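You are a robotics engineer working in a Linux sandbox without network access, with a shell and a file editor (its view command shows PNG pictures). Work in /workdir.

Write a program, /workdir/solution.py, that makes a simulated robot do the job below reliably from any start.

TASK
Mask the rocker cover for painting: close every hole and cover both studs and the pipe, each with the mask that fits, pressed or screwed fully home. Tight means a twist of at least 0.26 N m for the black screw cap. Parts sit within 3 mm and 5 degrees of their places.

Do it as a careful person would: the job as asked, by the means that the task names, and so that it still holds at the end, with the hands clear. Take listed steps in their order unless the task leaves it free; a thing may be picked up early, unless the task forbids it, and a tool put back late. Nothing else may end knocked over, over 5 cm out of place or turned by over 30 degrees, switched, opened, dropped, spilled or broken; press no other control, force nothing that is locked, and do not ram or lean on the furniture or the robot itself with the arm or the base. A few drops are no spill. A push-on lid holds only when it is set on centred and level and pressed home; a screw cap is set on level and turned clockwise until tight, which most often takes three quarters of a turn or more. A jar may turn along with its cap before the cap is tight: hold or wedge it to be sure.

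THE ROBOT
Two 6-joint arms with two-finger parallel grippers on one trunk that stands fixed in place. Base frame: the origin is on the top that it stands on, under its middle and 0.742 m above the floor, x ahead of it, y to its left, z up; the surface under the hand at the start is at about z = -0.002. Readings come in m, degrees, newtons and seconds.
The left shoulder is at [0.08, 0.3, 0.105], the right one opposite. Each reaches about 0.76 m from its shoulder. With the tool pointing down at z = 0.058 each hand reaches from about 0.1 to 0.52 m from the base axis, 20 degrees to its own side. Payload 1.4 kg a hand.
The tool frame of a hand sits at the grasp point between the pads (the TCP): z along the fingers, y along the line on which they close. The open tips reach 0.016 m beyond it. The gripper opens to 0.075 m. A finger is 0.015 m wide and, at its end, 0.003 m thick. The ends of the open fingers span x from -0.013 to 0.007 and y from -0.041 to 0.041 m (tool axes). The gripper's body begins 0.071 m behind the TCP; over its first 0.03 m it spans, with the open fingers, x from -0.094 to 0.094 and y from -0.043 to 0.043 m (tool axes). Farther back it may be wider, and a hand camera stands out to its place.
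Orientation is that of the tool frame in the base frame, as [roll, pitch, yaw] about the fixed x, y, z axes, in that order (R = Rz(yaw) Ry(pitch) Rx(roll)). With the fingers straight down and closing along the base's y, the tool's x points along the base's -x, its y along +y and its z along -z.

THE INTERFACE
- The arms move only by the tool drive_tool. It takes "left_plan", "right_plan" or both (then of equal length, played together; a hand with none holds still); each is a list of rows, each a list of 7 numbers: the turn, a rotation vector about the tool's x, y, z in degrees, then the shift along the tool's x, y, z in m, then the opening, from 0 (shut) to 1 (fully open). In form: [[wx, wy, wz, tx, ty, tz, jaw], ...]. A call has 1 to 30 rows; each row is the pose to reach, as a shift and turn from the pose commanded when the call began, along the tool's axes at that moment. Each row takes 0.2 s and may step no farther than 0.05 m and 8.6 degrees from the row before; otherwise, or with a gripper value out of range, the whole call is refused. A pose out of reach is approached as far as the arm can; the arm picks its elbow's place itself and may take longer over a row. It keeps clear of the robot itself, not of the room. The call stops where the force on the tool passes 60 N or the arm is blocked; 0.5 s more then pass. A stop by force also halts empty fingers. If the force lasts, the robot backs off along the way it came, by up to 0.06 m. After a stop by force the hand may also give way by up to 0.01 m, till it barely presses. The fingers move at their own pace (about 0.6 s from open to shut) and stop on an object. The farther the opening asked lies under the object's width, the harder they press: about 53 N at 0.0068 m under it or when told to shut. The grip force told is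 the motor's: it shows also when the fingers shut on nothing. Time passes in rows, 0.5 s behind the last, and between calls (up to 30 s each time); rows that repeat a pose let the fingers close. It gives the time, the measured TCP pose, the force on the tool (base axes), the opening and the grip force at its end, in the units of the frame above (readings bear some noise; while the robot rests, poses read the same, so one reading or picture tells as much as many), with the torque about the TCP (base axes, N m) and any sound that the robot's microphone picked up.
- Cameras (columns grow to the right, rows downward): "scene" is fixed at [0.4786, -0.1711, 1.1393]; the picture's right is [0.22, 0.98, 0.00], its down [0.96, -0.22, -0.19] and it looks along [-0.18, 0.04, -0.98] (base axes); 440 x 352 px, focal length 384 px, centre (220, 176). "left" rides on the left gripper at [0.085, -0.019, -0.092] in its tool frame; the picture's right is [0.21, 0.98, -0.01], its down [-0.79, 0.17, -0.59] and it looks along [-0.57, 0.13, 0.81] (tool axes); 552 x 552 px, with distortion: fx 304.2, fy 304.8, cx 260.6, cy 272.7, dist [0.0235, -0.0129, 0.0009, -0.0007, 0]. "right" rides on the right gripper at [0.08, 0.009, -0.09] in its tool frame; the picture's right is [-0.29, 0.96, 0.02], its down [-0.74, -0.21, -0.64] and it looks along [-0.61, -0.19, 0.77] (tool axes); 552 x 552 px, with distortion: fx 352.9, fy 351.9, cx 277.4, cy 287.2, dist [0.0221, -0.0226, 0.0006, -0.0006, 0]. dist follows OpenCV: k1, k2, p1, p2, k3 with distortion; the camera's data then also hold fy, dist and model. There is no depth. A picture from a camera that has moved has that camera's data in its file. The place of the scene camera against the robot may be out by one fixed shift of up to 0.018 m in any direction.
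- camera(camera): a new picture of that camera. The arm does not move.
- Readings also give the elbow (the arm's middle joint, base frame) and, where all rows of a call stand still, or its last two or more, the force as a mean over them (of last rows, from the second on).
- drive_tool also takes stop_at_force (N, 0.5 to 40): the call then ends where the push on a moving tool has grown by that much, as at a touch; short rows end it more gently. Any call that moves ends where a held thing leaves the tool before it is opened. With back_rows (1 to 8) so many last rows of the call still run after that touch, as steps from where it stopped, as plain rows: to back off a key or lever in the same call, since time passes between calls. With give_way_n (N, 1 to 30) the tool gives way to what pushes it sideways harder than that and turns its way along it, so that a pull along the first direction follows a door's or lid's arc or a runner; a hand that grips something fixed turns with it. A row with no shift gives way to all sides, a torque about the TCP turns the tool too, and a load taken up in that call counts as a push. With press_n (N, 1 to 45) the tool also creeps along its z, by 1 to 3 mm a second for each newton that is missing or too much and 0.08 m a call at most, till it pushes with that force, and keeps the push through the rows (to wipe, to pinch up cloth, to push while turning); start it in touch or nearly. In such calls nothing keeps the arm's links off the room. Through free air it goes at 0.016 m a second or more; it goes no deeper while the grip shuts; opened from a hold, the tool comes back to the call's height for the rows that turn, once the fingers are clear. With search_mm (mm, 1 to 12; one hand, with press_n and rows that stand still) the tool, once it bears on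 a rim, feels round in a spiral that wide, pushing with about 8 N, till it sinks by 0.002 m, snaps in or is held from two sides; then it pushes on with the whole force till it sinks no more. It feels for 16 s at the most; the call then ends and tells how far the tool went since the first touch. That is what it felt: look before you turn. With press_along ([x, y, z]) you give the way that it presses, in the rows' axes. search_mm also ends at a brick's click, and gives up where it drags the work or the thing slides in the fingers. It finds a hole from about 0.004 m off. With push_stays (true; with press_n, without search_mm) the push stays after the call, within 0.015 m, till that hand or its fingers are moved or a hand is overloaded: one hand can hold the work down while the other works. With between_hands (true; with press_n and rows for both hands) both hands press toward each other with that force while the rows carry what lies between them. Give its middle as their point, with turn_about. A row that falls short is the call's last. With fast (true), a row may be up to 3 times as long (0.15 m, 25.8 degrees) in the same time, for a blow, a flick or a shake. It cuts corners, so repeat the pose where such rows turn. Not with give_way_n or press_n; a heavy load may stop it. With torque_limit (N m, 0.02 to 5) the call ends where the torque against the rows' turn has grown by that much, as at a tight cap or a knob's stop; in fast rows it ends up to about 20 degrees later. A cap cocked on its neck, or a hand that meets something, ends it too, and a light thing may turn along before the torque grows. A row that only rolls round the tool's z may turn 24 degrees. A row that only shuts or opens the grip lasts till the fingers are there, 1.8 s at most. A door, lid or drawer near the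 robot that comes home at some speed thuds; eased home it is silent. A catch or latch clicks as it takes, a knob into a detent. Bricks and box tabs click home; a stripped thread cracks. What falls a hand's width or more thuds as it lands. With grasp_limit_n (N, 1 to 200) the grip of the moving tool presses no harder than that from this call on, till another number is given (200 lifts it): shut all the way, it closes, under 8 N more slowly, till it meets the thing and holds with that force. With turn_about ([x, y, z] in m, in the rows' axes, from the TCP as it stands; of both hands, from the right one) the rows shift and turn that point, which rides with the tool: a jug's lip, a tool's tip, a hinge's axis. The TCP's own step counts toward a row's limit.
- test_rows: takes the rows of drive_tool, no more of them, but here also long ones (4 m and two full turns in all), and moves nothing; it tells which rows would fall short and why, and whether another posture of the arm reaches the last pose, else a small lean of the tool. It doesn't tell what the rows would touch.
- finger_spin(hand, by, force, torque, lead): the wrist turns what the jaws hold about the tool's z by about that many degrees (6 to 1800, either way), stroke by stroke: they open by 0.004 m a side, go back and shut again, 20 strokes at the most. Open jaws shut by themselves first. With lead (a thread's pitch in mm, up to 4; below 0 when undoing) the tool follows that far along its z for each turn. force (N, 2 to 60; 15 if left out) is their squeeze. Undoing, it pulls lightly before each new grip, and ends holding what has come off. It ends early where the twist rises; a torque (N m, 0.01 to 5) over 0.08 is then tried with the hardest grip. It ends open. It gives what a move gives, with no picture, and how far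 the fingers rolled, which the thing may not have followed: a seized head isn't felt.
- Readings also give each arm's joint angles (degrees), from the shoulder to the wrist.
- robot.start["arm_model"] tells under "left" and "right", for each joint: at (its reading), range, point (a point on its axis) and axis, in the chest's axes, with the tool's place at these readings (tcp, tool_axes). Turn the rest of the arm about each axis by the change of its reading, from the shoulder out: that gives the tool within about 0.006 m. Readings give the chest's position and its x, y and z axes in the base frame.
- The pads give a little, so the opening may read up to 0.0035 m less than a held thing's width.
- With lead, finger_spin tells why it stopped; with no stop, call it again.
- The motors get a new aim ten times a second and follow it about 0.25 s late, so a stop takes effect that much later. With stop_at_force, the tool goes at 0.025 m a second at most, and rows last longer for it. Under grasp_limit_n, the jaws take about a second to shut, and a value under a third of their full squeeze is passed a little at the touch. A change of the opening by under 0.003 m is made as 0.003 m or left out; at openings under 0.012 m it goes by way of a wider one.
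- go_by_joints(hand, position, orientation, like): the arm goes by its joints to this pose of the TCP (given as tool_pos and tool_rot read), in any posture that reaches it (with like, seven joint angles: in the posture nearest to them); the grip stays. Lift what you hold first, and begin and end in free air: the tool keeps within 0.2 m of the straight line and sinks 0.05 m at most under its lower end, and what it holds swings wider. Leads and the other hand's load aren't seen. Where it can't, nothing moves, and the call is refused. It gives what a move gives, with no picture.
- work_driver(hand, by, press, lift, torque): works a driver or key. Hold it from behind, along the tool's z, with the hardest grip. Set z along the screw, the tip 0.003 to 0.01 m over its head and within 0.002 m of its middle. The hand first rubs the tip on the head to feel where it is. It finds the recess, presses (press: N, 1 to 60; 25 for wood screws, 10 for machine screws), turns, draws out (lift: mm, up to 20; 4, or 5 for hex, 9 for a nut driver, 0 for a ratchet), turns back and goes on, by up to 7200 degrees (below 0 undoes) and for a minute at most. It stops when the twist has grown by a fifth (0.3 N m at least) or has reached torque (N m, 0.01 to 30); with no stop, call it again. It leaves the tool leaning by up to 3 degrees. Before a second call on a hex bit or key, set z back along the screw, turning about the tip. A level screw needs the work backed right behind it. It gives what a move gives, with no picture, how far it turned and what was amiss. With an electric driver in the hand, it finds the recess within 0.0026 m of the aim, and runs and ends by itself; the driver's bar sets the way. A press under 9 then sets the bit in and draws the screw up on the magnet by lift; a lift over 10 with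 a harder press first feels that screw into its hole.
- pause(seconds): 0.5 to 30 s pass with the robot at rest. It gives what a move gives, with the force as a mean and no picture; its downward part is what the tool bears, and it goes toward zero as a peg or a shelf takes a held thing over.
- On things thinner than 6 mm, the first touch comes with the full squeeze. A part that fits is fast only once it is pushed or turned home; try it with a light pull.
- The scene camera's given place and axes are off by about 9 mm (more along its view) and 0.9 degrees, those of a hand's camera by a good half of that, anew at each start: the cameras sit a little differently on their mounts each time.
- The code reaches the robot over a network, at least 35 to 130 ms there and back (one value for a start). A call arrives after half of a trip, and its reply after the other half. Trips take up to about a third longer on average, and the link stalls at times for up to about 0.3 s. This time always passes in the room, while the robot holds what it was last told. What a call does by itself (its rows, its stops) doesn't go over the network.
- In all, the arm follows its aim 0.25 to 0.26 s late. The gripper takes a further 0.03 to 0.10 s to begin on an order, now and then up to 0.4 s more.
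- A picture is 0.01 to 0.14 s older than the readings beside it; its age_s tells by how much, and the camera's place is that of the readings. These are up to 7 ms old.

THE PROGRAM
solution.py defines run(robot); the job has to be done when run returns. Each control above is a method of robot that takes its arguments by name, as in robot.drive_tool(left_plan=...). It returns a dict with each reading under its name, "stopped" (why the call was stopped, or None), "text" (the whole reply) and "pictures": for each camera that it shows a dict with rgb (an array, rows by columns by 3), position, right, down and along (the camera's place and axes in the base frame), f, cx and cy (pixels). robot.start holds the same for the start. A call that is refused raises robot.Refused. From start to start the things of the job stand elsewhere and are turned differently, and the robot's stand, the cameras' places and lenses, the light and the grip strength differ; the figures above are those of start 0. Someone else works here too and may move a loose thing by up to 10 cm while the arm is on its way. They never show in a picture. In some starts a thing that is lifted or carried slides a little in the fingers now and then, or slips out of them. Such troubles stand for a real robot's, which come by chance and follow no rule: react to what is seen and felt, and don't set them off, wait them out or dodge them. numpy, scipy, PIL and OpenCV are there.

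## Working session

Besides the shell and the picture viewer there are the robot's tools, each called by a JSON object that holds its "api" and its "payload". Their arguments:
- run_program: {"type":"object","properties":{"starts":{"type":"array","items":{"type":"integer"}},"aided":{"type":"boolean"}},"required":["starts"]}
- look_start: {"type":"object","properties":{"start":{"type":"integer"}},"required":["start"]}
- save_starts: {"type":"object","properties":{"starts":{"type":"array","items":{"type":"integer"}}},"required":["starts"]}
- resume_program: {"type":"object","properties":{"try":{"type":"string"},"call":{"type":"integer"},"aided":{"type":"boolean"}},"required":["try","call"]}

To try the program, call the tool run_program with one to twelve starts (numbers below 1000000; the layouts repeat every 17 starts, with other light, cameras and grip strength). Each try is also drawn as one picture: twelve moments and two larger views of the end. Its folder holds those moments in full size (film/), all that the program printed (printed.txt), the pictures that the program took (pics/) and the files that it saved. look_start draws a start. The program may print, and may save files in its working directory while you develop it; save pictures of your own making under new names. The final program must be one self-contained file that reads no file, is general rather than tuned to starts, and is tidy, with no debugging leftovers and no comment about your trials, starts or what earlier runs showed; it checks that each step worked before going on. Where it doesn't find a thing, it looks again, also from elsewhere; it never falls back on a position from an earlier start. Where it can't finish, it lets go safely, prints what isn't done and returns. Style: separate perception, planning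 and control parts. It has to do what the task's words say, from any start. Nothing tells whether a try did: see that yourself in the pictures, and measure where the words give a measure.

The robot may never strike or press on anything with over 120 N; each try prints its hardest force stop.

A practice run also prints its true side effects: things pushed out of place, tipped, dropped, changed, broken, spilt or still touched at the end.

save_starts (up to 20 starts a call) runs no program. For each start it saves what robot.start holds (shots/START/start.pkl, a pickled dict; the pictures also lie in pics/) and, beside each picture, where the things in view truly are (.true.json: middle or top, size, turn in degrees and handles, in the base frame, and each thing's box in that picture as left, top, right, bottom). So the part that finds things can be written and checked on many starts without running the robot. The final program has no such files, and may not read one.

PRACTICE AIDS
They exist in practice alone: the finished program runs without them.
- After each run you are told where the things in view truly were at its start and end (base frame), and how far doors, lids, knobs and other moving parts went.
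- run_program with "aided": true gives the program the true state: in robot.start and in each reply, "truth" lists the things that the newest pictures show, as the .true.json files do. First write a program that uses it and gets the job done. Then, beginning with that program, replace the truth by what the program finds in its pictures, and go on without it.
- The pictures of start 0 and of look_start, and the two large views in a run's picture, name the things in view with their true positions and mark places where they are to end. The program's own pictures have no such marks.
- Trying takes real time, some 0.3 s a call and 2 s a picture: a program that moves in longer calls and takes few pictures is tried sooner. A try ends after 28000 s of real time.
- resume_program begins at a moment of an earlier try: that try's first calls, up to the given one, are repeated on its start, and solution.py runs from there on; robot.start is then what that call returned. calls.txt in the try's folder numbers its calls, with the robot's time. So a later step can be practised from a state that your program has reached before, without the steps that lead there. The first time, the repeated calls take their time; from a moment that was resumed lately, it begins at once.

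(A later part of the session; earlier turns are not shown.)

View /workdir/tmp/a.png

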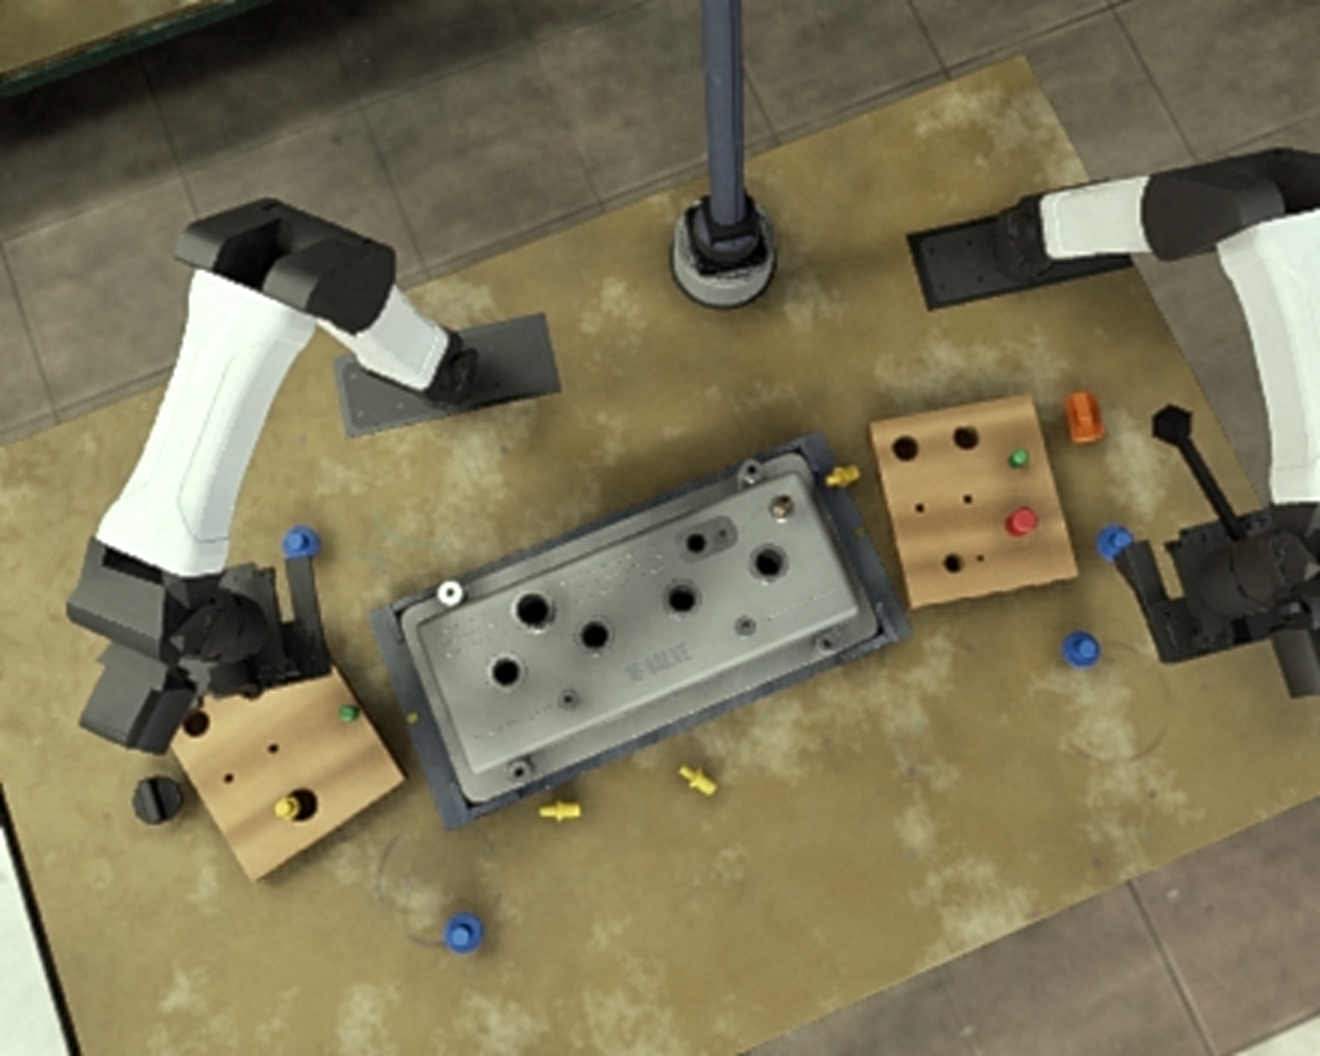

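```bash
cd /workdir; python3 -c "
import cv2, numpy as np
for k in range(2):
    ims=[cv2.imread(f'shots/{s}/pics/000_scene.png') for s in range(1+k*9,10+k*9)]
    print([i.shape for i in ims])
    H=max(i.shape[0] for i in ims);W=max(i.shape[1] for i in ims)
    out=np.zeros((H*3,W*3,3),np.uint8)
    for n,i in enumerate(ims):
        out[n//3*H:n//3*H+i.shape[0],n%3*W:n%3*W+i.shape[1]]=i
    cv2.imwrite(f'tmp/m{k}.png',out)
"; sed -n '118,290p' tmp/truth.txt | cut -c1-90 | awk '{$1=$1};1'
```

```text
[(352, 440, 3), (352, 440, 3), (352, 440, 3), (352, 440, 3), (352, 440, 3), (352, 440, 3), (352, 440, 3), (352, 440, 3), (352, 440, 3)]
[(352, 440, 3), (352, 440, 3), (352, 440, 3), (352, 440, 3), (352, 440, 3), (352, 440, 3), (352, 440, 3), (352, 440, 3), (352, 440, 3)]
--- 7
blue bung [0.344, -0.447, 0.015] [0.033, 0.033, 0.036] -87.0 0 [-0.003, 0.03
blue bung [0.142, -0.577, 0.015] [0.033, 0.033, 0.036] 121.0 0 [-0.003, 0.03
blue bung [0.497, -0.025, 0.015] [0.033, 0.033, 0.036] -50.0 0 [-0.003, 0.03
blue bung [0.129, -0.085, 0.015] [0.033, 0.033, 0.036] -112.0 0 [-0.003, 0.0
yellow bung [0.483, -0.354, 0.005] [0.017, 0.017, 0.034] -82.0 99 [-0.007, 0.0
yellow bung [0.45, 0.161, 0.005] [0.017, 0.017, 0.034] -31.0 99 [-0.007, 0.018
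yellow bung [0.451, -0.606, 0.005] [0.017, 0.017, 0.034] -48.0 99 [-0.007, 0.0
yellow bung [0.171, -0.15, 0.005] [0.017, 0.017, 0.034] 164.0 99 [-0.007, 0.01
red pipe cap [0.388, 0.171, 0.033] [0.022, 0.022, 0.028] 46.0 0 [0.019, 0.047]
black screw cap [0.22, -0.506, 0.013] [0.043, 0.043, 0.032] -147.0 0 [-0.003, 0.02
orange sensor mask [0.112, 0.098, 0.011] [0.053, 0.029, 0.033] -91.0 19 [-0.014, 0.03
rocker cover [0.322, -0.209, 0.04] [0.4, 0.187, 0.072] 92.0 0 [0.004, 0.076] {}
mask board [0.334, 0.139, 0.008] [0.154, 0.174, 0.023] 95.0 0 [-0.003, 0.019]
mask board [0.341, -0.543, 0.008] [0.154, 0.174, 0.023] 86.0 0 [-0.003, 0.019
--- 8
blue bung [0.039, -0.52, 0.016] [0.031, 0.031, 0.034] 132.0 0 [0.0, 0.033] {
blue bung [0.049, -0.425, 0.016] [0.031, 0.031, 0.034] 92.0 0 [0.0, 0.033] {
blue bung [0.219, 0.024, 0.016] [0.031, 0.031, 0.034] -80.0 0 [0.0, 0.033] {
blue bung [0.099, -0.081, 0.016] [0.031, 0.031, 0.034] -110.0 0 [0.0, 0.033]
yellow bung [0.404, -0.414, 0.008] [0.016, 0.016, 0.032] -12.0 99 [-0.005, 0.0
yellow bung [0.181, -0.078, 0.008] [0.016, 0.016, 0.032] 121.0 99 [-0.004, 0.0
yellow bung [0.213, -0.605, 0.017] [0.016, 0.016, 0.032] -68.0 41 [0.0, 0.035]
yellow bung [0.451, -0.064, 0.008] [0.016, 0.016, 0.032] -46.0 99 [-0.004, 0.0
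red pipe cap [0.395, 0.169, 0.034] [0.02, 0.02, 0.026] -65.0 0 [0.021, 0.047] {
black screw cap [0.216, -0.721, 0.015] [0.04, 0.04, 0.03] -47.0 0 [0.0, 0.029] {}
orange sensor mask [0.102, 0.046, 0.013] [0.05, 0.027, 0.031] 37.0 19 [-0.01, 0.037]
rocker cover [0.295, -0.25, 0.04] [0.374, 0.174, 0.067] 81.0 0 [0.006, 0.073] {
mask board [0.377, 0.102, 0.01] [0.144, 0.163, 0.021] 111.0 0 [0.0, 0.021] {}
mask board [0.283, -0.613, 0.01] [0.144, 0.163, 0.021] 42.0 0 [0.0, 0.021] {}
--- 9
blue bung [0.456, 0.021, 0.014] [0.03, 0.03, 0.032] -169.0 0 [-0.003, 0.03]
blue bung [0.596, -0.077, 0.014] [0.03, 0.03, 0.032] -153.0 0 [-0.003, 0.03]
blue bung [0.508, 0.233, 0.014] [0.03, 0.03, 0.032] -102.0 0 [-0.003, 0.03]
blue bung [0.086, 0.453, 0.014] [0.03, 0.03, 0.032] 53.0 0 [-0.003, 0.03] {}
yellow bung [0.214, -0.069, 0.005] [0.016, 0.016, 0.031] -85.0 99 [-0.006, 0.0
yellow bung [0.408, 0.564, 0.005] [0.016, 0.016, 0.031] 80.0 99 [-0.006, 0.016
yellow bung [0.052, -0.054, 0.005] [0.016, 0.016, 0.031] -149.0 99 [-0.006, 0.
yellow bung [0.373, 0.613, 0.005] [0.016, 0.016, 0.031] 93.0 99 [-0.006, 0.016
green stud cap [0.355, 0.481, 0.028] [0.012, 0.012, 0.02] 9.0 0 [0.018, 0.038] {}
red pipe cap [0.403, 0.481, 0.03] [0.019, 0.019, 0.025] 58.0 0 [0.018, 0.043] {
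black screw cap [0.19, -0.261, 0.012] [0.039, 0.039, 0.029] -166.0 0 [-0.003, 0.02
orange sensor mask [0.625, 0.401, 0.011] [0.048, 0.026, 0.03] 90.0 19 [-0.012, 0.033]
mask board [0.313, -0.169, 0.008] [0.139, 0.157, 0.02] 84.0 0 [-0.003, 0.018]
mask board [0.365, 0.442, 0.008] [0.139, 0.157, 0.02] 86.0 0 [-0.003, 0.018]
--- 10
blue bung [0.12, -0.161, 0.013] [0.034, 0.034, 0.037] -81.0 0 [-0.005, 0.032
blue bung [0.559, -0.514, 0.013] [0.034, 0.034, 0.037] 17.0 0 [-0.005, 0.032
blue bung [0.077, 0.058, 0.013] [0.034, 0.034, 0.037] -18.0 0 [-0.005, 0.032
blue bung [0.421, 0.164, 0.013] [0.034, 0.034, 0.037] -153.0 0 [-0.005, 0.03
yellow bung [0.481, 0.212, 0.004] [0.018, 0.018, 0.035] 22.0 99 [-0.008, 0.015
yellow bung [0.351, -0.624, 0.004] [0.018, 0.018, 0.035] 78.0 99 [-0.008, 0.01
yellow bung [0.297, 0.315, 0.004] [0.018, 0.018, 0.035] -58.0 99 [-0.008, 0.01
green stud cap [0.311, -0.458, 0.03] [0.014, 0.014, 0.023] 93.0 0 [0.018, 0.041]
red pipe cap [0.372, -0.438, 0.032] [0.022, 0.022, 0.029] 129.0 0 [0.018, 0.047
black screw cap [0.193, -0.457, 0.011] [0.044, 0.044, 0.033] 64.0 0 [-0.005, 0.028
orange sensor mask [0.48, 0.284, 0.01] [0.055, 0.03, 0.034] 70.0 30 [-0.02, 0.039] {}
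mask board [0.341, -0.499, 0.006] [0.159, 0.18, 0.023] 100.0 0 [-0.005, 0.018
mask board [0.266, 0.164, 0.006] [0.159, 0.18, 0.023] 99.0 0 [-0.005, 0.018]
rocker cover [0.301, -0.156, 0.039] [0.412, 0.192, 0.074] 97.0 0 [0.002, 0.076]
--- 11
blue bung [0.501, -0.563, 0.01] [0.03, 0.03, 0.033] 59.0 0 [-0.007, 0.026] {
blue bung [0.205, -0.395, 0.01] [0.03, 0.03, 0.033] 147.0 0 [-0.007, 0.026]
blue bung [0.094, -0.093, 0.01] [0.03, 0.03, 0.033] 145.0 0 [-0.007, 0.026]
blue bung [0.386, 0.243, 0.01] [0.03, 0.03, 0.033] -148.0 0 [-0.007, 0.026]
yellow bung [0.497, -0.403, 0.001] [0.016, 0.016, 0.031] 65.0 99 [-0.011, 0.01
yellow bung [0.086, 0.176, 0.001] [0.016, 0.016, 0.031] 94.0 99 [-0.011, 0.013
yellow bung [0.497, -0.258, 0.001] [0.016, 0.016, 0.031] 63.0 99 [-0.011, 0.01
yellow bung [0.142, -0.158, 0.001] [0.016, 0.016, 0.031] -85.0 99 [-0.011, 0.0
green stud cap [0.286, -0.482, 0.024] [0.012, 0.012, 0.021] 61.0 0 [0.014, 0.035]
red pipe cap [0.355, 0.16, 0.027] [0.02, 0.02, 0.025] 129.0 0 [0.014, 0.039] {}
black screw cap [0.22, -0.631, 0.008] [0.039, 0.039, 0.029] -87.0 0 [-0.007, 0.022
orange sensor mask [0.486, 0.05, 0.007] [0.049, 0.026, 0.03] -174.0 19 [-0.016, 0.03]
mask board [0.319, -0.528, 0.004] [0.141, 0.16, 0.021] 100.0 0 [-0.007, 0.014
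mask board [0.308, 0.132, 0.004] [0.141, 0.16, 0.021] 93.0 0 [-0.007, 0.014]
rocker cover [0.334, -0.195, 0.033] [0.366, 0.171, 0.066] 94.0 0 [0.0, 0.066] {
--- 12
blue bung [0.031, -0.543, 0.015] [0.034, 0.034, 0.037] -88.0 0 [-0.003, 0.03
blue bung [0.094, -0.478, 0.015] [0.034, 0.034, 0.037] -45.0 0 [-0.003, 0.03
blue bung [0.524, 0.176, 0.015] [0.034, 0.034, 0.037] -62.0 0 [-0.003, 0.034
blue bung [0.206, 0.172, 0.015] [0.034, 0.034, 0.037] 35.0 0 [-0.003, 0.034]
yellow bung [-0.029, -0.536, 0.006] [0.018, 0.018, 0.035] 116.0 99 [-0.008, 0.
yellow bung [0.306, -0.001, 0.006] [0.018, 0.018, 0.035] 92.0 99 [-0.008, 0.02
yellow bung [0.12, -0.664, 0.005] [0.018, 0.018, 0.035] -91.0 99 [-0.008, 0.01
yellow bung [0.142, -0.14, 0.005] [0.018, 0.018, 0.035] 178.0 99 [-0.008, 0.01
red pipe cap [0.407, 0.138, 0.034] [0.022, 0.022, 0.029] 63.0 0 [0.02, 0.049] {
black screw cap [0.423, -0.356, 0.013] [0.045, 0.045, 0.033] 33.0 0 [-0.003, 0.03]
orange sensor mask [0.523, 0.046, 0.012] [0.056, 0.03, 0.034] 159.0 19 [-0.014, 0.038
rocker cover [0.282, -0.25, 0.041] [0.417, 0.195, 0.075] 82.0 0 [0.004, 0.079]
mask board [0.342, 0.083, 0.008] [0.16, 0.182, 0.024] 81.0 0 [-0.003, 0.02] {
mask board [0.276, -0.619, 0.008] [0.16, 0.182, 0.024] 74.0 0 [-0.003, 0.02]
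--- 13
blue bung [0.564, -0.158, 0.014] [0.031, 0.031, 0.034] -134.0 0 [-0.003, 0.0
blue bung [0.192, -0.42, 0.014] [0.031, 0.031, 0.034] -14.0 0 [-0.003, 0.031
blue bung [0.132, 0.174, 0.014] [0.031, 0.031, 0.034] -165.0 0 [-0.003, 0.03
blue bung [0.491, 0.011, 0.014] [0.031, 0.031, 0.034] 16.0 0 [-0.003, 0.031]
yellow bung [0.345, -0.608, 0.005] [0.017, 0.017, 0.032] -147.0 99 [-0.007, 0.
yellow bung [0.407, 0.193, 0.005] [0.017, 0.017, 0.032] 25.0 99 [-0.007, 0.017
yellow bung [0.408, -0.631, 0.005] [0.017, 0.017, 0.032] -31.0 99 [-0.007, 0.0
yellow bung [0.235, 0.063, 0.005] [0.017, 0.017, 0.032] -137.0 99 [-0.007, 0.0
green stud cap [0.284, 0.145, 0.029] [0.013, 0.013, 0.021] -23.0 0 [0.018, 0.04]
green stud cap [0.379, -0.492, 0.029] [0.013, 0.013, 0.021] -74.0 0 [0.018, 0.04]
red pipe cap [0.348, -0.519, 0.031] [0.02, 0.02, 0.026] 160.0 0 [0.018, 0.044]
black screw cap [0.517, -0.454, 0.012] [0.041, 0.041, 0.03] 12.0 0 [-0.003, 0.027]
orange sensor mask [0.136, -0.099, 0.011] [0.051, 0.027, 0.031] 27.0 19 [-0.013, 0.03
mask board [0.28, 0.168, 0.007] [0.146, 0.165, 0.021] -84.0 0 [-0.003, 0.018]
mask board [0.378, -0.453, 0.007] [0.146, 0.165, 0.021] -74.0 0 [-0.003, 0.01
rocker cover [0.322, -0.159, 0.038] [0.38, 0.177, 0.068] 99.0 0 [0.004, 0.072]
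--- 14
blue bung [0.048, -0.134, 0.015] [0.033, 0.033, 0.037] -110.0 0 [-0.003, 0.0
blue bung [0.133, 0.036, 0.015] [0.033, 0.033, 0.037] -19.0 0 [-0.003, 0.034
blue bung [0.544, 0.384, 0.015] [0.033, 0.033, 0.037] -8.0 0 [-0.003, 0.034]
blue bung [0.161, 0.5, 0.015] [0.033, 0.033, 0.037] -122.0 0 [-0.003, 0.034]
yellow bung [0.16, -0.028, 0.006] [0.018, 0.018, 0.034] -82.0 99 [-0.006, 0.01
yellow bung [0.448, 0.153, 0.006] [0.018, 0.018, 0.034] 17.0 99 [-0.007, 0.019
yellow bung [0.416, 0.002, 0.006] [0.018, 0.018, 0.034] -30.0 99 [-0.007, 0.01
yellow bung [0.475, 0.635, 0.006] [0.018, 0.018, 0.034] 48.0 99 [-0.007, 0.019
green stud cap [0.454, 0.573, 0.031] [0.014, 0.014, 0.023] -26.0 0 [0.02, 0.043]
red pipe cap [0.506, 0.581, 0.034] [0.022, 0.022, 0.028] 132.0 0 [0.02, 0.048]
black screw cap [0.367, -0.193, 0.013] [0.044, 0.044, 0.032] 50.0 0 [-0.003, 0.029
orange sensor mask [0.269, 0.644, 0.012] [0.054, 0.029, 0.033] 47.0 19 [-0.014, 0.038
mask board [0.426, 0.534, 0.008] [0.157, 0.178, 0.023] 73.0 0 [-0.003, 0.02]
mask board [0.247, -0.119, 0.008] [0.157, 0.178, 0.023] 77.0 0 [-0.003, 0.02]
rocker cover [0.323, 0.191, 0.041] [0.408, 0.19, 0.073] 76.0 0 [0.004, 0.077] {
--- 15
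blue bung [0.462, -0.553, 0.017] [0.031, 0.031, 0.034] -82.0 0 [0.0, 0.034]
blue bung [0.104, -0.609, 0.017] [0.031, 0.031, 0.034] -28.0 0 [0.0, 0.034]
blue bung [0.169, 0.071, 0.017] [0.031, 0.031, 0.034] -32.0 0 [0.0, 0.034] {
blue bung [0.513, 0.255, 0.017] [0.031, 0.031, 0.034] -49.0 0 [0.0, 0.034] {
yellow bung [0.222, -0.478, 0.018] [0.017, 0.017, 0.032] 41.0 41 [0.0, 0.036]
yellow bung [0.298, 0.299, 0.008] [0.017, 0.017, 0.032] 144.0 99 [-0.004, 0.02
yellow bung [0.163, -0.527, 0.008] [0.017, 0.017, 0.032] -154.0 99 [-0.004, 0.
yellow bung [0.359, 0.298, 0.008] [0.017, 0.017, 0.032] 138.0 99 [-0.004, 0.02
green stud cap [0.368, 0.24, 0.032] [0.013, 0.013, 0.022] 155.0 0 [0.021, 0.043]
red pipe cap [0.418, 0.192, 0.035] [0.021, 0.021, 0.026] -40.0 0 [0.021, 0.048]
black screw cap [0.228, -0.609, 0.015] [0.041, 0.041, 0.03] 15.0 0 [0.0, 0.03] {}
orange sensor mask [0.463, 0.083, 0.014] [0.051, 0.027, 0.031] -177.0 19 [-0.01, 0.03
mask board [0.356, 0.181, 0.011] [0.147, 0.167, 0.022] 83.0 0 [0.0, 0.021] {}
rocker cover [0.316, -0.151, 0.041] [0.382, 0.178, 0.069] 83.0 0 [0.007, 0.075]
mask board [0.275, -0.49, 0.011] [0.147, 0.167, 0.022] 84.0 0 [0.0, 0.021] {}
--- 16
blue bung [0.501, -0.31, 0.013] [0.032, 0.032, 0.035] 32.0 0 [-0.005, 0.03]
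blue bung [0.519, -0.43, 0.013] [0.032, 0.032, 0.035] 32.0 0 [-0.005, 0.03]
blue bung [0.174, -0.173, 0.013] [0.032, 0.032, 0.035] -124.0 0 [-0.005, 0.0
blue bung [0.503, -0.009, 0.013] [0.032, 0.032, 0.035] 45.0 0 [-0.005, 0.03]
yellow bung [0.234, -0.446, 0.003] [0.017, 0.017, 0.033] -108.0 99 [-0.009, 0.
yellow bung [0.466, 0.145, 0.004] [0.017, 0.017, 0.033] 154.0 99 [-0.009, 0.01
yellow bung [0.175, -0.587, 0.003] [0.017, 0.017, 0.033] -97.0 99 [-0.009, 0.0
yellow bung [0.262, 0.118, 0.003] [0.017, 0.017, 0.033] 161.0 99 [-0.009, 0.01
green stud cap [0.325, -0.632, 0.028] [0.013, 0.013, 0.022] -26.0 0 [0.017, 0.039
red pipe cap [0.271, -0.626, 0.031] [0.021, 0.021, 0.027] 8.0 0 [0.017, 0.044]
black screw cap [0.17, -0.488, 0.011] [0.042, 0.042, 0.031] -96.0 0 [-0.005, 0.026
orange sensor mask [0.255, 0.294, 0.009] [0.052, 0.028, 0.032] -86.0 19 [-0.015, 0.03
rocker cover [0.338, -0.175, 0.037] [0.39, 0.182, 0.07] 85.0 0 [0.002, 0.072] {
mask board [0.366, 0.159, 0.006] [0.15, 0.17, 0.022] -95.0 0 [-0.005, 0.017]
mask board [0.323, -0.565, 0.006] [0.15, 0.17, 0.022] -83.0 0 [-0.005, 0.017]
--- 17
blue bung [0.585, -0.381, 0.017] [0.034, 0.034, 0.038] -116.0 0 [-0.002, 0.0
blue bung [0.201, -0.465, 0.017] [0.034, 0.034, 0.038] 77.0 0 [-0.002, 0.036
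blue bung [0.374, 0.296, 0.017] [0.034, 0.034, 0.038] -54.0 0 [-0.002, 0.036
blue bung [0.464, 0.235, 0.017] [0.034, 0.034, 0.038] -74.0 0 [-0.002, 0.036
yellow bung [0.441, -0.514, 0.025] [0.018, 0.018, 0.036] 136.0 2 [0.007, 0.043
yellow bung [0.498, -0.143, 0.008] [0.018, 0.018, 0.036] 104.0 99 [-0.006, 0.0
yellow bung [0.499, -0.275, 0.008] [0.018, 0.018, 0.036] 21.0 99 [-0.006, 0.02
yellow bung [0.251, 0.058, 0.011] [0.018, 0.018, 0.036] 103.0 113 [-0.004, 0.0
green stud cap [0.371, -0.442, 0.034] [0.014, 0.014, 0.024] 142.0 0 [0.022, 0.046
red pipe cap [0.337, 0.207, 0.037] [0.023, 0.023, 0.029] -1.0 0 [0.022, 0.051]
black screw cap [0.407, -0.634, 0.015] [0.045, 0.045, 0.033] -171.0 0 [-0.002, 0.0
orange sensor mask [0.244, 0.305, 0.014] [0.056, 0.03, 0.034] 166.0 30 [-0.016, 0.044
mask board [0.384, -0.516, 0.01] [0.162, 0.183, 0.024] 111.0 0 [-0.002, 0.022
mask board [0.302, 0.173, 0.01] [0.162, 0.183, 0.024] 88.0 0 [-0.002, 0.022]
rocker cover [0.346, -0.165, 0.044] [0.42, 0.196, 0.075] 100.0 0 [0.006, 0.081]
--- 18
```

View /workdir/tmp/m0.png

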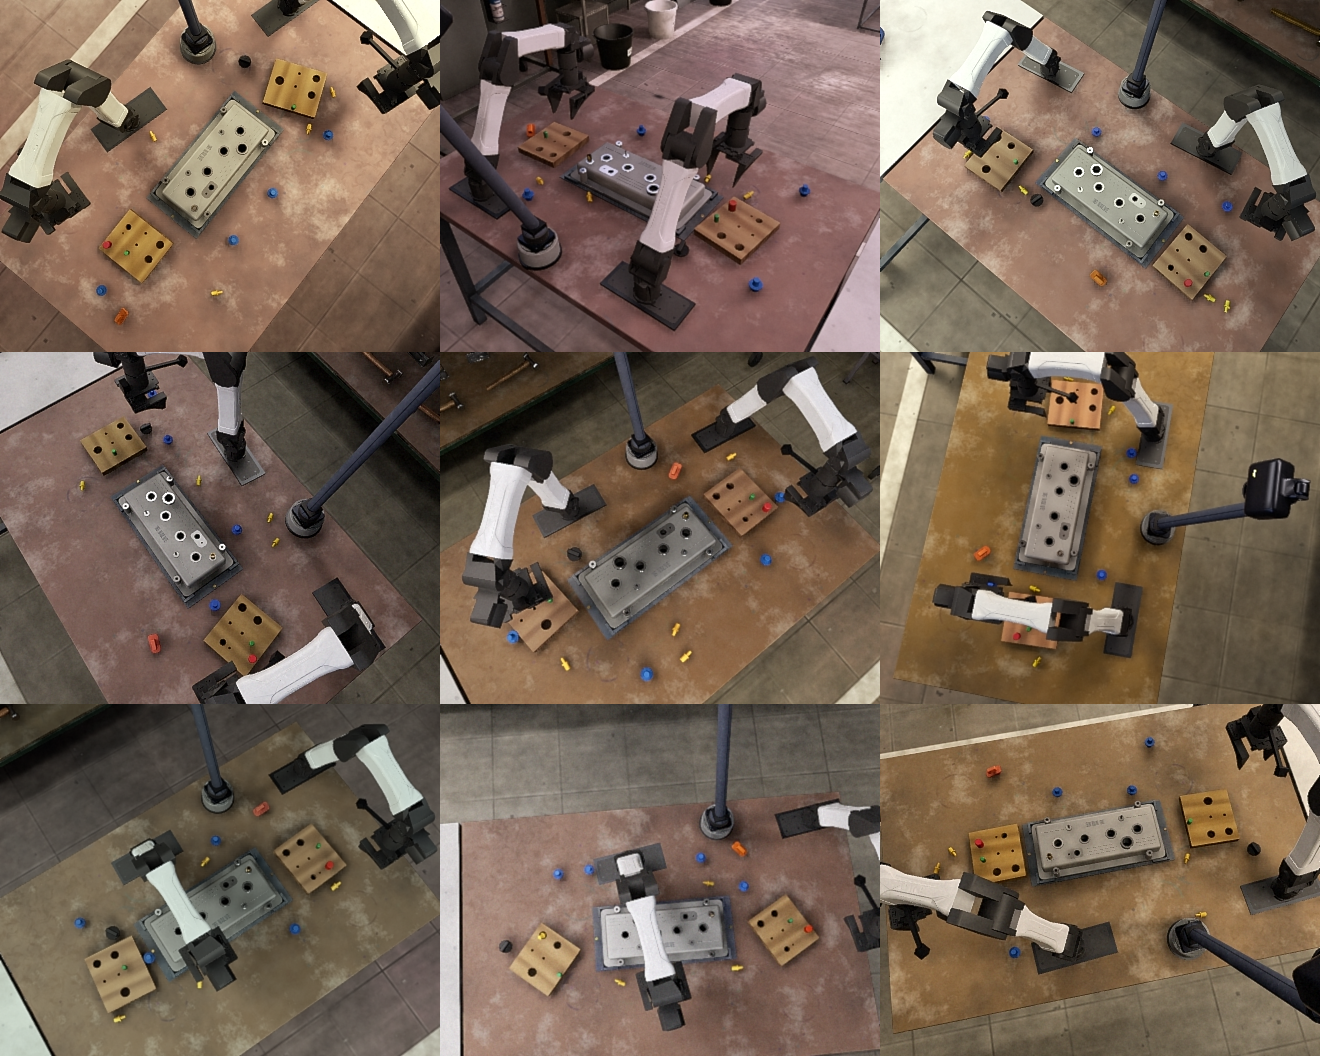

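View /workdir/tmp/m1.png

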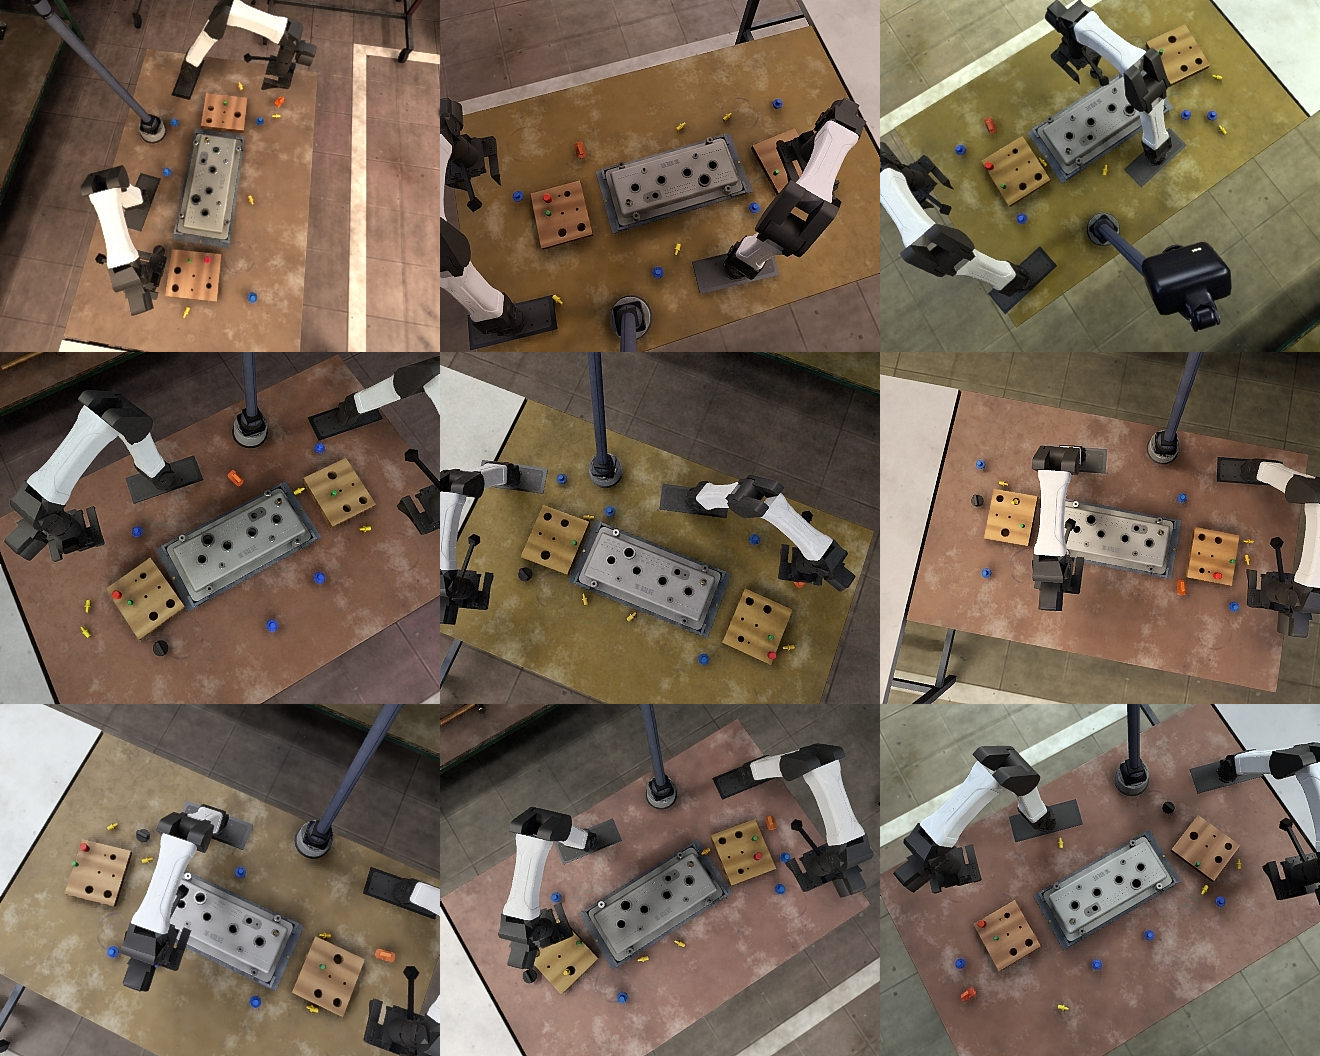

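```bash
cd /workdir; cat > tmp/crops.py <<'E'
import cv2, json, numpy as np, collections
C=collections.defaultdict(list)
for s in range(20):
    for c in ('left','right'):
        im=cv2.imread(f'shots/{s}/pics/000_{c}.png')
        for t in json.load(open(f'shots/{s}/pics/000_{c}.true.json'))['things']:
            l,tp,r,b=t['box']; h=max(r-l,b-tp)*0.65; cx=(l+r)/2; cy=(tp+b)/2
            M=np.array([[80/h,0,80-cx*80/h],[0,80/h,80-cy*80/h]])
            C[t['name']].append((h,cv2.warpAffine(im,M,(160,160),flags=cv2.INTER_CUBIC)))
rows=[]
for n,l in C.items():
    if n in('mask board','rocker cover'):continue
    l.sort(key=lambda a:-a[0]); r=[i for _,i in l[:8]]
    while len(r)<8:r.append(np.zeros((160,160,3),np.uint8))
    rows.append(np.hstack(r))
cv2.imwrite('tmp/a.png',np.vstack(rows))
E
python3 tmp/crops.py; python3 -c "
import pickle,numpy as np
from scipy.spatial.transform import Rotation as R
np.set_printoptions(precision=3,suppress=True)
for s in range(20):
    d=pickle.load(open(f'shots/{s}/start.pkl','rb'))
    for c in ('left','right'):
        p=d['pictures'][c]; Rt=R.from_euler('xyz',d[c+'_tool_rot'],degrees=True).as_matrix()
        print(s,c[0],p['rgb'].shape[:2],p['f'],p['cx'],p['cy'],Rt.T@(p['position']-d[c+'_tool_pos']),Rt.T@p['along'],Rt.T@p['right'],d[c+'_tool_pos'])
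"
```

```text
0 l (552, 552) 304.2 260.6 272.7 [ 0.084 -0.019 -0.092] [-0.574  0.131  0.808] [ 0.214  0.977 -0.007] [0.397, 0.2942, 0.1178]
0 r (552, 552) 352.9 277.4 287.2 [ 0.08   0.009 -0.091] [-0.614 -0.195  0.765] [-0.284  0.959  0.016] [0.2599, -0.4757, 0.1249]
1 l (552, 552) 355.6 275.9 292.1 [ 0.078 -0.019 -0.091] [-0.592  0.098  0.8  ] [ 0.117  0.993 -0.035] [0.3982, 0.2941, 0.1237]
1 r (552, 552) 362.6 268.1 259.4 [ 0.086  0.018 -0.095] [-0.684 -0.152  0.714] [-0.219  0.976 -0.003] [0.159, -0.5377, 0.1248]
2 l (552, 552) 343.9 271.8 266.7 [ 0.08  -0.015 -0.095] [-0.683  0.107  0.722] [0.159 0.987 0.003] [0.3975, 0.2931, 0.1115]
2 r (552, 552) 337.0 288.1 286.8 [ 0.08   0.017 -0.095] [-0.678 -0.189  0.71 ] [-0.166  0.981  0.102] [0.3986, -0.2938, 0.1242]
3 l (552, 552) 306.5 269.1 267.2 [ 0.074 -0.018 -0.092] [-0.688  0.128  0.715] [0.255 0.964 0.073] [0.1933, 0.5236, 0.1155]
3 r (552, 552) 365.8 279.2 271.3 [ 0.081  0.012 -0.092] [-0.706 -0.122  0.698] [-0.155  0.988  0.016] [0.397, -0.2941, 0.1245]
4 l (552, 552) 375.7 277.8 259.4 [ 0.08  -0.014 -0.094] [-0.67   0.19   0.718] [0.281 0.96  0.007] [0.3972, 0.2936, 0.1171]
4 r (552, 552) 334.2 277.8 271.0 [ 0.077  0.011 -0.09 ] [-0.699 -0.149  0.7  ] [-0.193  0.981  0.015] [0.2111, -0.5136, 0.1248]
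5 l (552, 552) 325.2 292.6 277.8 [ 0.083 -0.014 -0.092] [-0.581  0.151  0.8  ] [ 0.143  0.986 -0.083] [0.3975, 0.294, 0.1176]
5 r (552, 552) 380.6 267.7 268.0 [ 0.087  0.018 -0.096] [-0.696 -0.111  0.709] [-0.236  0.968 -0.081] [0.2412, -0.4925, 0.1248]
6 l (552, 552) 350.3 273.9 264.6 [ 0.083 -0.017 -0.095] [-0.599  0.098  0.795] [0.177 0.984 0.012] [0.3972, 0.2947, 0.1199]
6 r (552, 552) 352.5 287.3 278.6 [ 0.081  0.012 -0.095] [-0.655 -0.136  0.743] [-0.165  0.986  0.034] [0.397, -0.2946, 0.1257]
7 l (552, 552) 375.1 283.9 263.7 [ 0.083 -0.013 -0.091] [-0.658  0.188  0.729] [ 0.162  0.981 -0.106] [0.3978, 0.2944, 0.1174]
7 r (552, 552) 314.9 273.0 267.1 [ 0.075  0.02  -0.093] [-0.629 -0.181  0.756] [-0.176  0.98   0.088] [0.3973, -0.2946, 0.1243]
8 l (552, 552) 378.9 269.9 263.4 [ 0.086 -0.015 -0.094] [-0.657  0.146  0.74 ] [ 0.214  0.977 -0.003] [0.3978, 0.2937, 0.12]
8 r (552, 552) 356.6 271.4 264.0 [ 0.082  0.019 -0.091] [-0.579 -0.173  0.797] [-0.198  0.978  0.068] [0.3974, -0.2932, 0.126]
9 l (552, 552) 310.1 264.9 279.3 [ 0.072 -0.022 -0.09 ] [-0.701  0.162  0.695] [ 0.192  0.981 -0.035] [0.1881, 0.6288, 0.1116]
9 r (552, 552) 364.3 278.3 268.9 [ 0.077  0.01  -0.09 ] [-0.701 -0.176  0.691] [-0.182  0.981  0.065] [0.3962, -0.2941, 0.1296]
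10 l (552, 552) 317.1 288.8 276.1 [ 0.079 -0.014 -0.095] [-0.662  0.195  0.723] [ 0.217  0.974 -0.064] [0.3976, 0.2939, 0.1172]
10 r (552, 552) 360.6 282.6 280.7 [ 0.079  0.016 -0.091] [-0.591 -0.108  0.799] [-0.119  0.992  0.045] [0.1701, -0.5341, 0.125]
11 l (552, 552) 309.2 281.1 259.4 [ 0.078 -0.021 -0.091] [-0.668  0.113  0.736] [0.245 0.967 0.073] [0.3969, 0.2944, 0.1171]
11 r (552, 552) 306.1 288.0 259.4 [ 0.079  0.014 -0.095] [-0.698 -0.13   0.705] [-0.161  0.987  0.023] [0.2215, -0.5075, 0.1244]
12 l (552, 552) 319.7 267.6 273.2 [ 0.081 -0.017 -0.095] [-0.574  0.186  0.798] [ 0.282  0.959 -0.021] [0.3982, 0.2944, 0.1269]
12 r (552, 552) 316.2 269.0 286.5 [ 0.079  0.015 -0.091] [-0.609 -0.076  0.79 ] [-0.201  0.978 -0.061] [0.3964, -0.294, 0.1276]
13 l (552, 552) 318.5 266.1 262.2 [ 0.08  -0.016 -0.094] [-0.626  0.101  0.773] [ 0.155  0.988 -0.003] [0.3967, 0.2947, 0.1171]
13 r (552, 552) 303.5 287.9 274.8 [ 0.075  0.02  -0.092] [-0.648 -0.084  0.757] [-0.157  0.987 -0.025] [0.1582, -0.5388, 0.1251]
14 l (552, 552) 308.6 270.6 269.3 [ 0.084 -0.015 -0.092] [-0.633  0.109  0.766] [0.198 0.98  0.025] [0.187, 0.6259, 0.0966]
14 r (552, 552) 311.6 283.4 277.9 [ 0.077  0.014 -0.093] [-0.629 -0.187  0.755] [-0.228  0.972  0.051] [0.398, -0.2942, 0.1244]
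15 l (552, 552) 314.2 288.8 275.1 [ 0.078 -0.021 -0.092] [-0.696  0.104  0.711] [0.181 0.983 0.033] [0.3975, 0.2932, 0.1208]
15 r (552, 552) 319.8 271.7 261.9 [ 0.074  0.013 -0.091] [-0.68  -0.099  0.727] [-0.208  0.976 -0.062] [0.3991, -0.2939, 0.1268]
16 l (552, 552) 352.8 268.4 275.2 [ 0.077 -0.012 -0.091] [-0.681  0.076  0.728] [0.223 0.969 0.106] [0.3965, 0.294, 0.1094]
16 r (552, 552) 311.0 276.0 276.7 [ 0.08   0.023 -0.096] [-0.57  -0.148  0.808] [-0.227  0.974  0.019] [0.397, -0.2936, 0.1236]
17 l (552, 552) 332.2 259.4 280.5 [ 0.086 -0.012 -0.095] [-0.595  0.095  0.798] [0.22  0.974 0.047] [0.3965, 0.2936, 0.1173]
17 r (552, 552) 345.7 282.5 280.2 [ 0.082  0.012 -0.092] [-0.569 -0.164  0.806] [-0.186  0.98   0.068] [0.2599, -0.4755, 0.1251]
18 l (552, 552) 329.7 292.6 265.4 [ 0.077 -0.015 -0.09 ] [-0.576  0.172  0.799] [ 0.241  0.97  -0.035] [0.398, 0.2941, 0.1239]
18 r (552, 552) 324.6 265.5 272.8 [ 0.076  0.017 -0.093] [-0.634 -0.088  0.768] [-0.172  0.985 -0.029] [0.1589, -0.5374, 0.1243]
19 l (552, 552) 348.2 284.3 278.3 [ 0.077 -0.019 -0.095] [-0.615  0.069  0.786] [0.173 0.984 0.049] [0.3978, 0.2931, 0.1113]
19 r (552, 552) 343.3 284.9 288.5 [ 0.081  0.015 -0.091] [-0.66  -0.167  0.733] [-0.165  0.983  0.076] [0.3986, -0.2937, 0.1245]Traceback (most recent call last):
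  File "/workdir/tmp/crops.py", line 7, in <module>
    l,tp,r,b=t['box']; h=max(r-l,b-tp)*0.65; cx=(l+r)/2; cy=(tp+b)/2
             ~^^^^^^^
KeyError: 'box'
```

View /workdir/tmp/a.png

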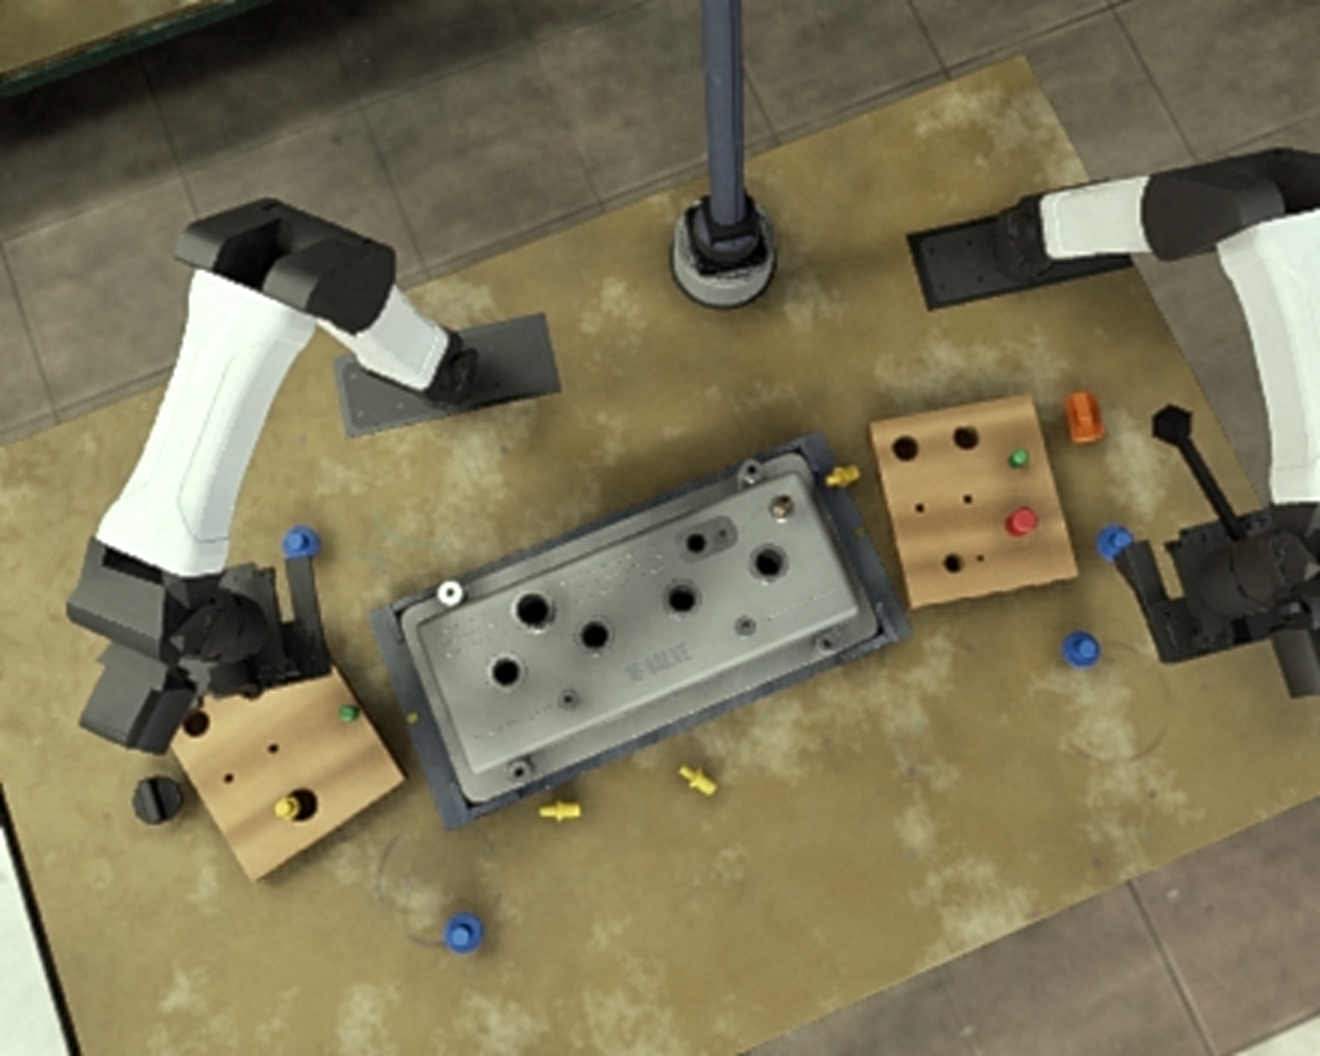

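```bash
cd /workdir; sed -i "s/            l,tp,r,b=t\['box'\]/            if 'box' not in t: continue\n            l,tp,r,b=t['box']/" tmp/crops.py; python3 tmp/crops.py
```

```text
(no output)
```

View /workdir/tmp/a.png

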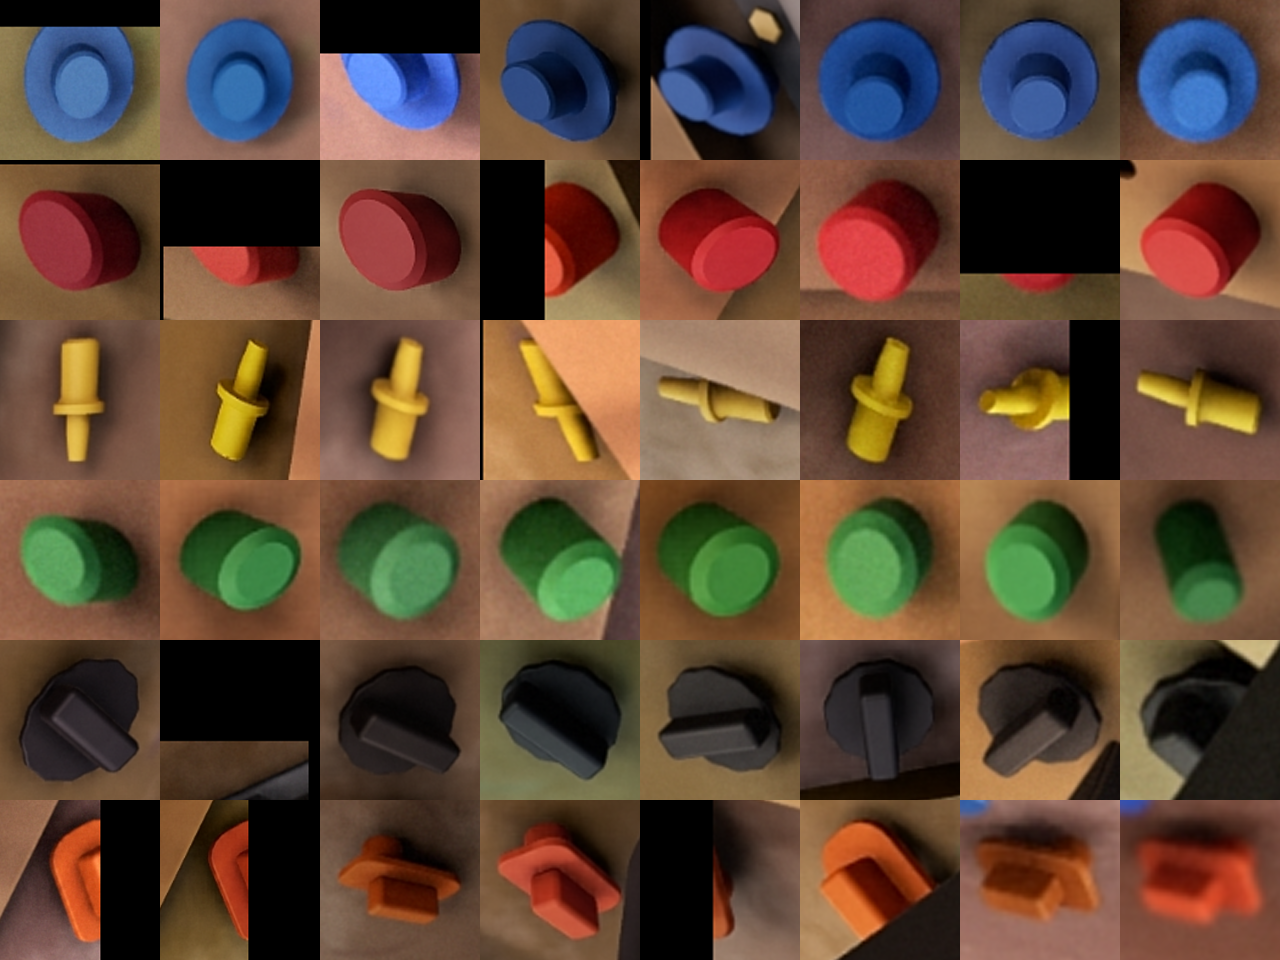

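{"api": "look_start", "payload": {"start": 2}}

```text
t: 0.0
left_tool_pos: [0.3975, 0.2931, 0.1115]
left_tool_rot: [-179.2, -0.3, 180.0]
left_contact_force: [0.4, -0.6, 0.4]
left_wrist_torque: [0.01, -0.01, -0.01]
left_opening: 0.075
left_gripper_force: 0.0
left_joint angles: [0.7, 24.8, 0.0, 77.4, 78.1, 89.2, 0.7]
left_elbow: [0.191, 0.298, 0.3451]
right_tool_pos: [0.3986, -0.2938, 0.1242]
right_tool_rot: [179.3, -0.6, 179.9]
right_contact_force: [-0.1, 0.8, 0.2]
right_wrist_torque: [0.0, 0.06, -0.02]
right_opening: 0.075
right_gripper_force: 0.0
right_joint angles: [0.6, 25.5, 0.0, 73.5, 81.5, 89.3, 0.7]
right_elbow: [0.1941, -0.299, 0.3431]
chest position: [0.0001, 0.0001, 0.1048]
chest axes: [[1.0, 0.0, 0.0], [0.0, 1.0, 0.0], [0.0, 0.0, 1.0]]
pictures: runs/002_start2/pics/000_scene.png, runs/002_start2/pics/000_right.png, runs/002_start2/pics/000_left.png
```

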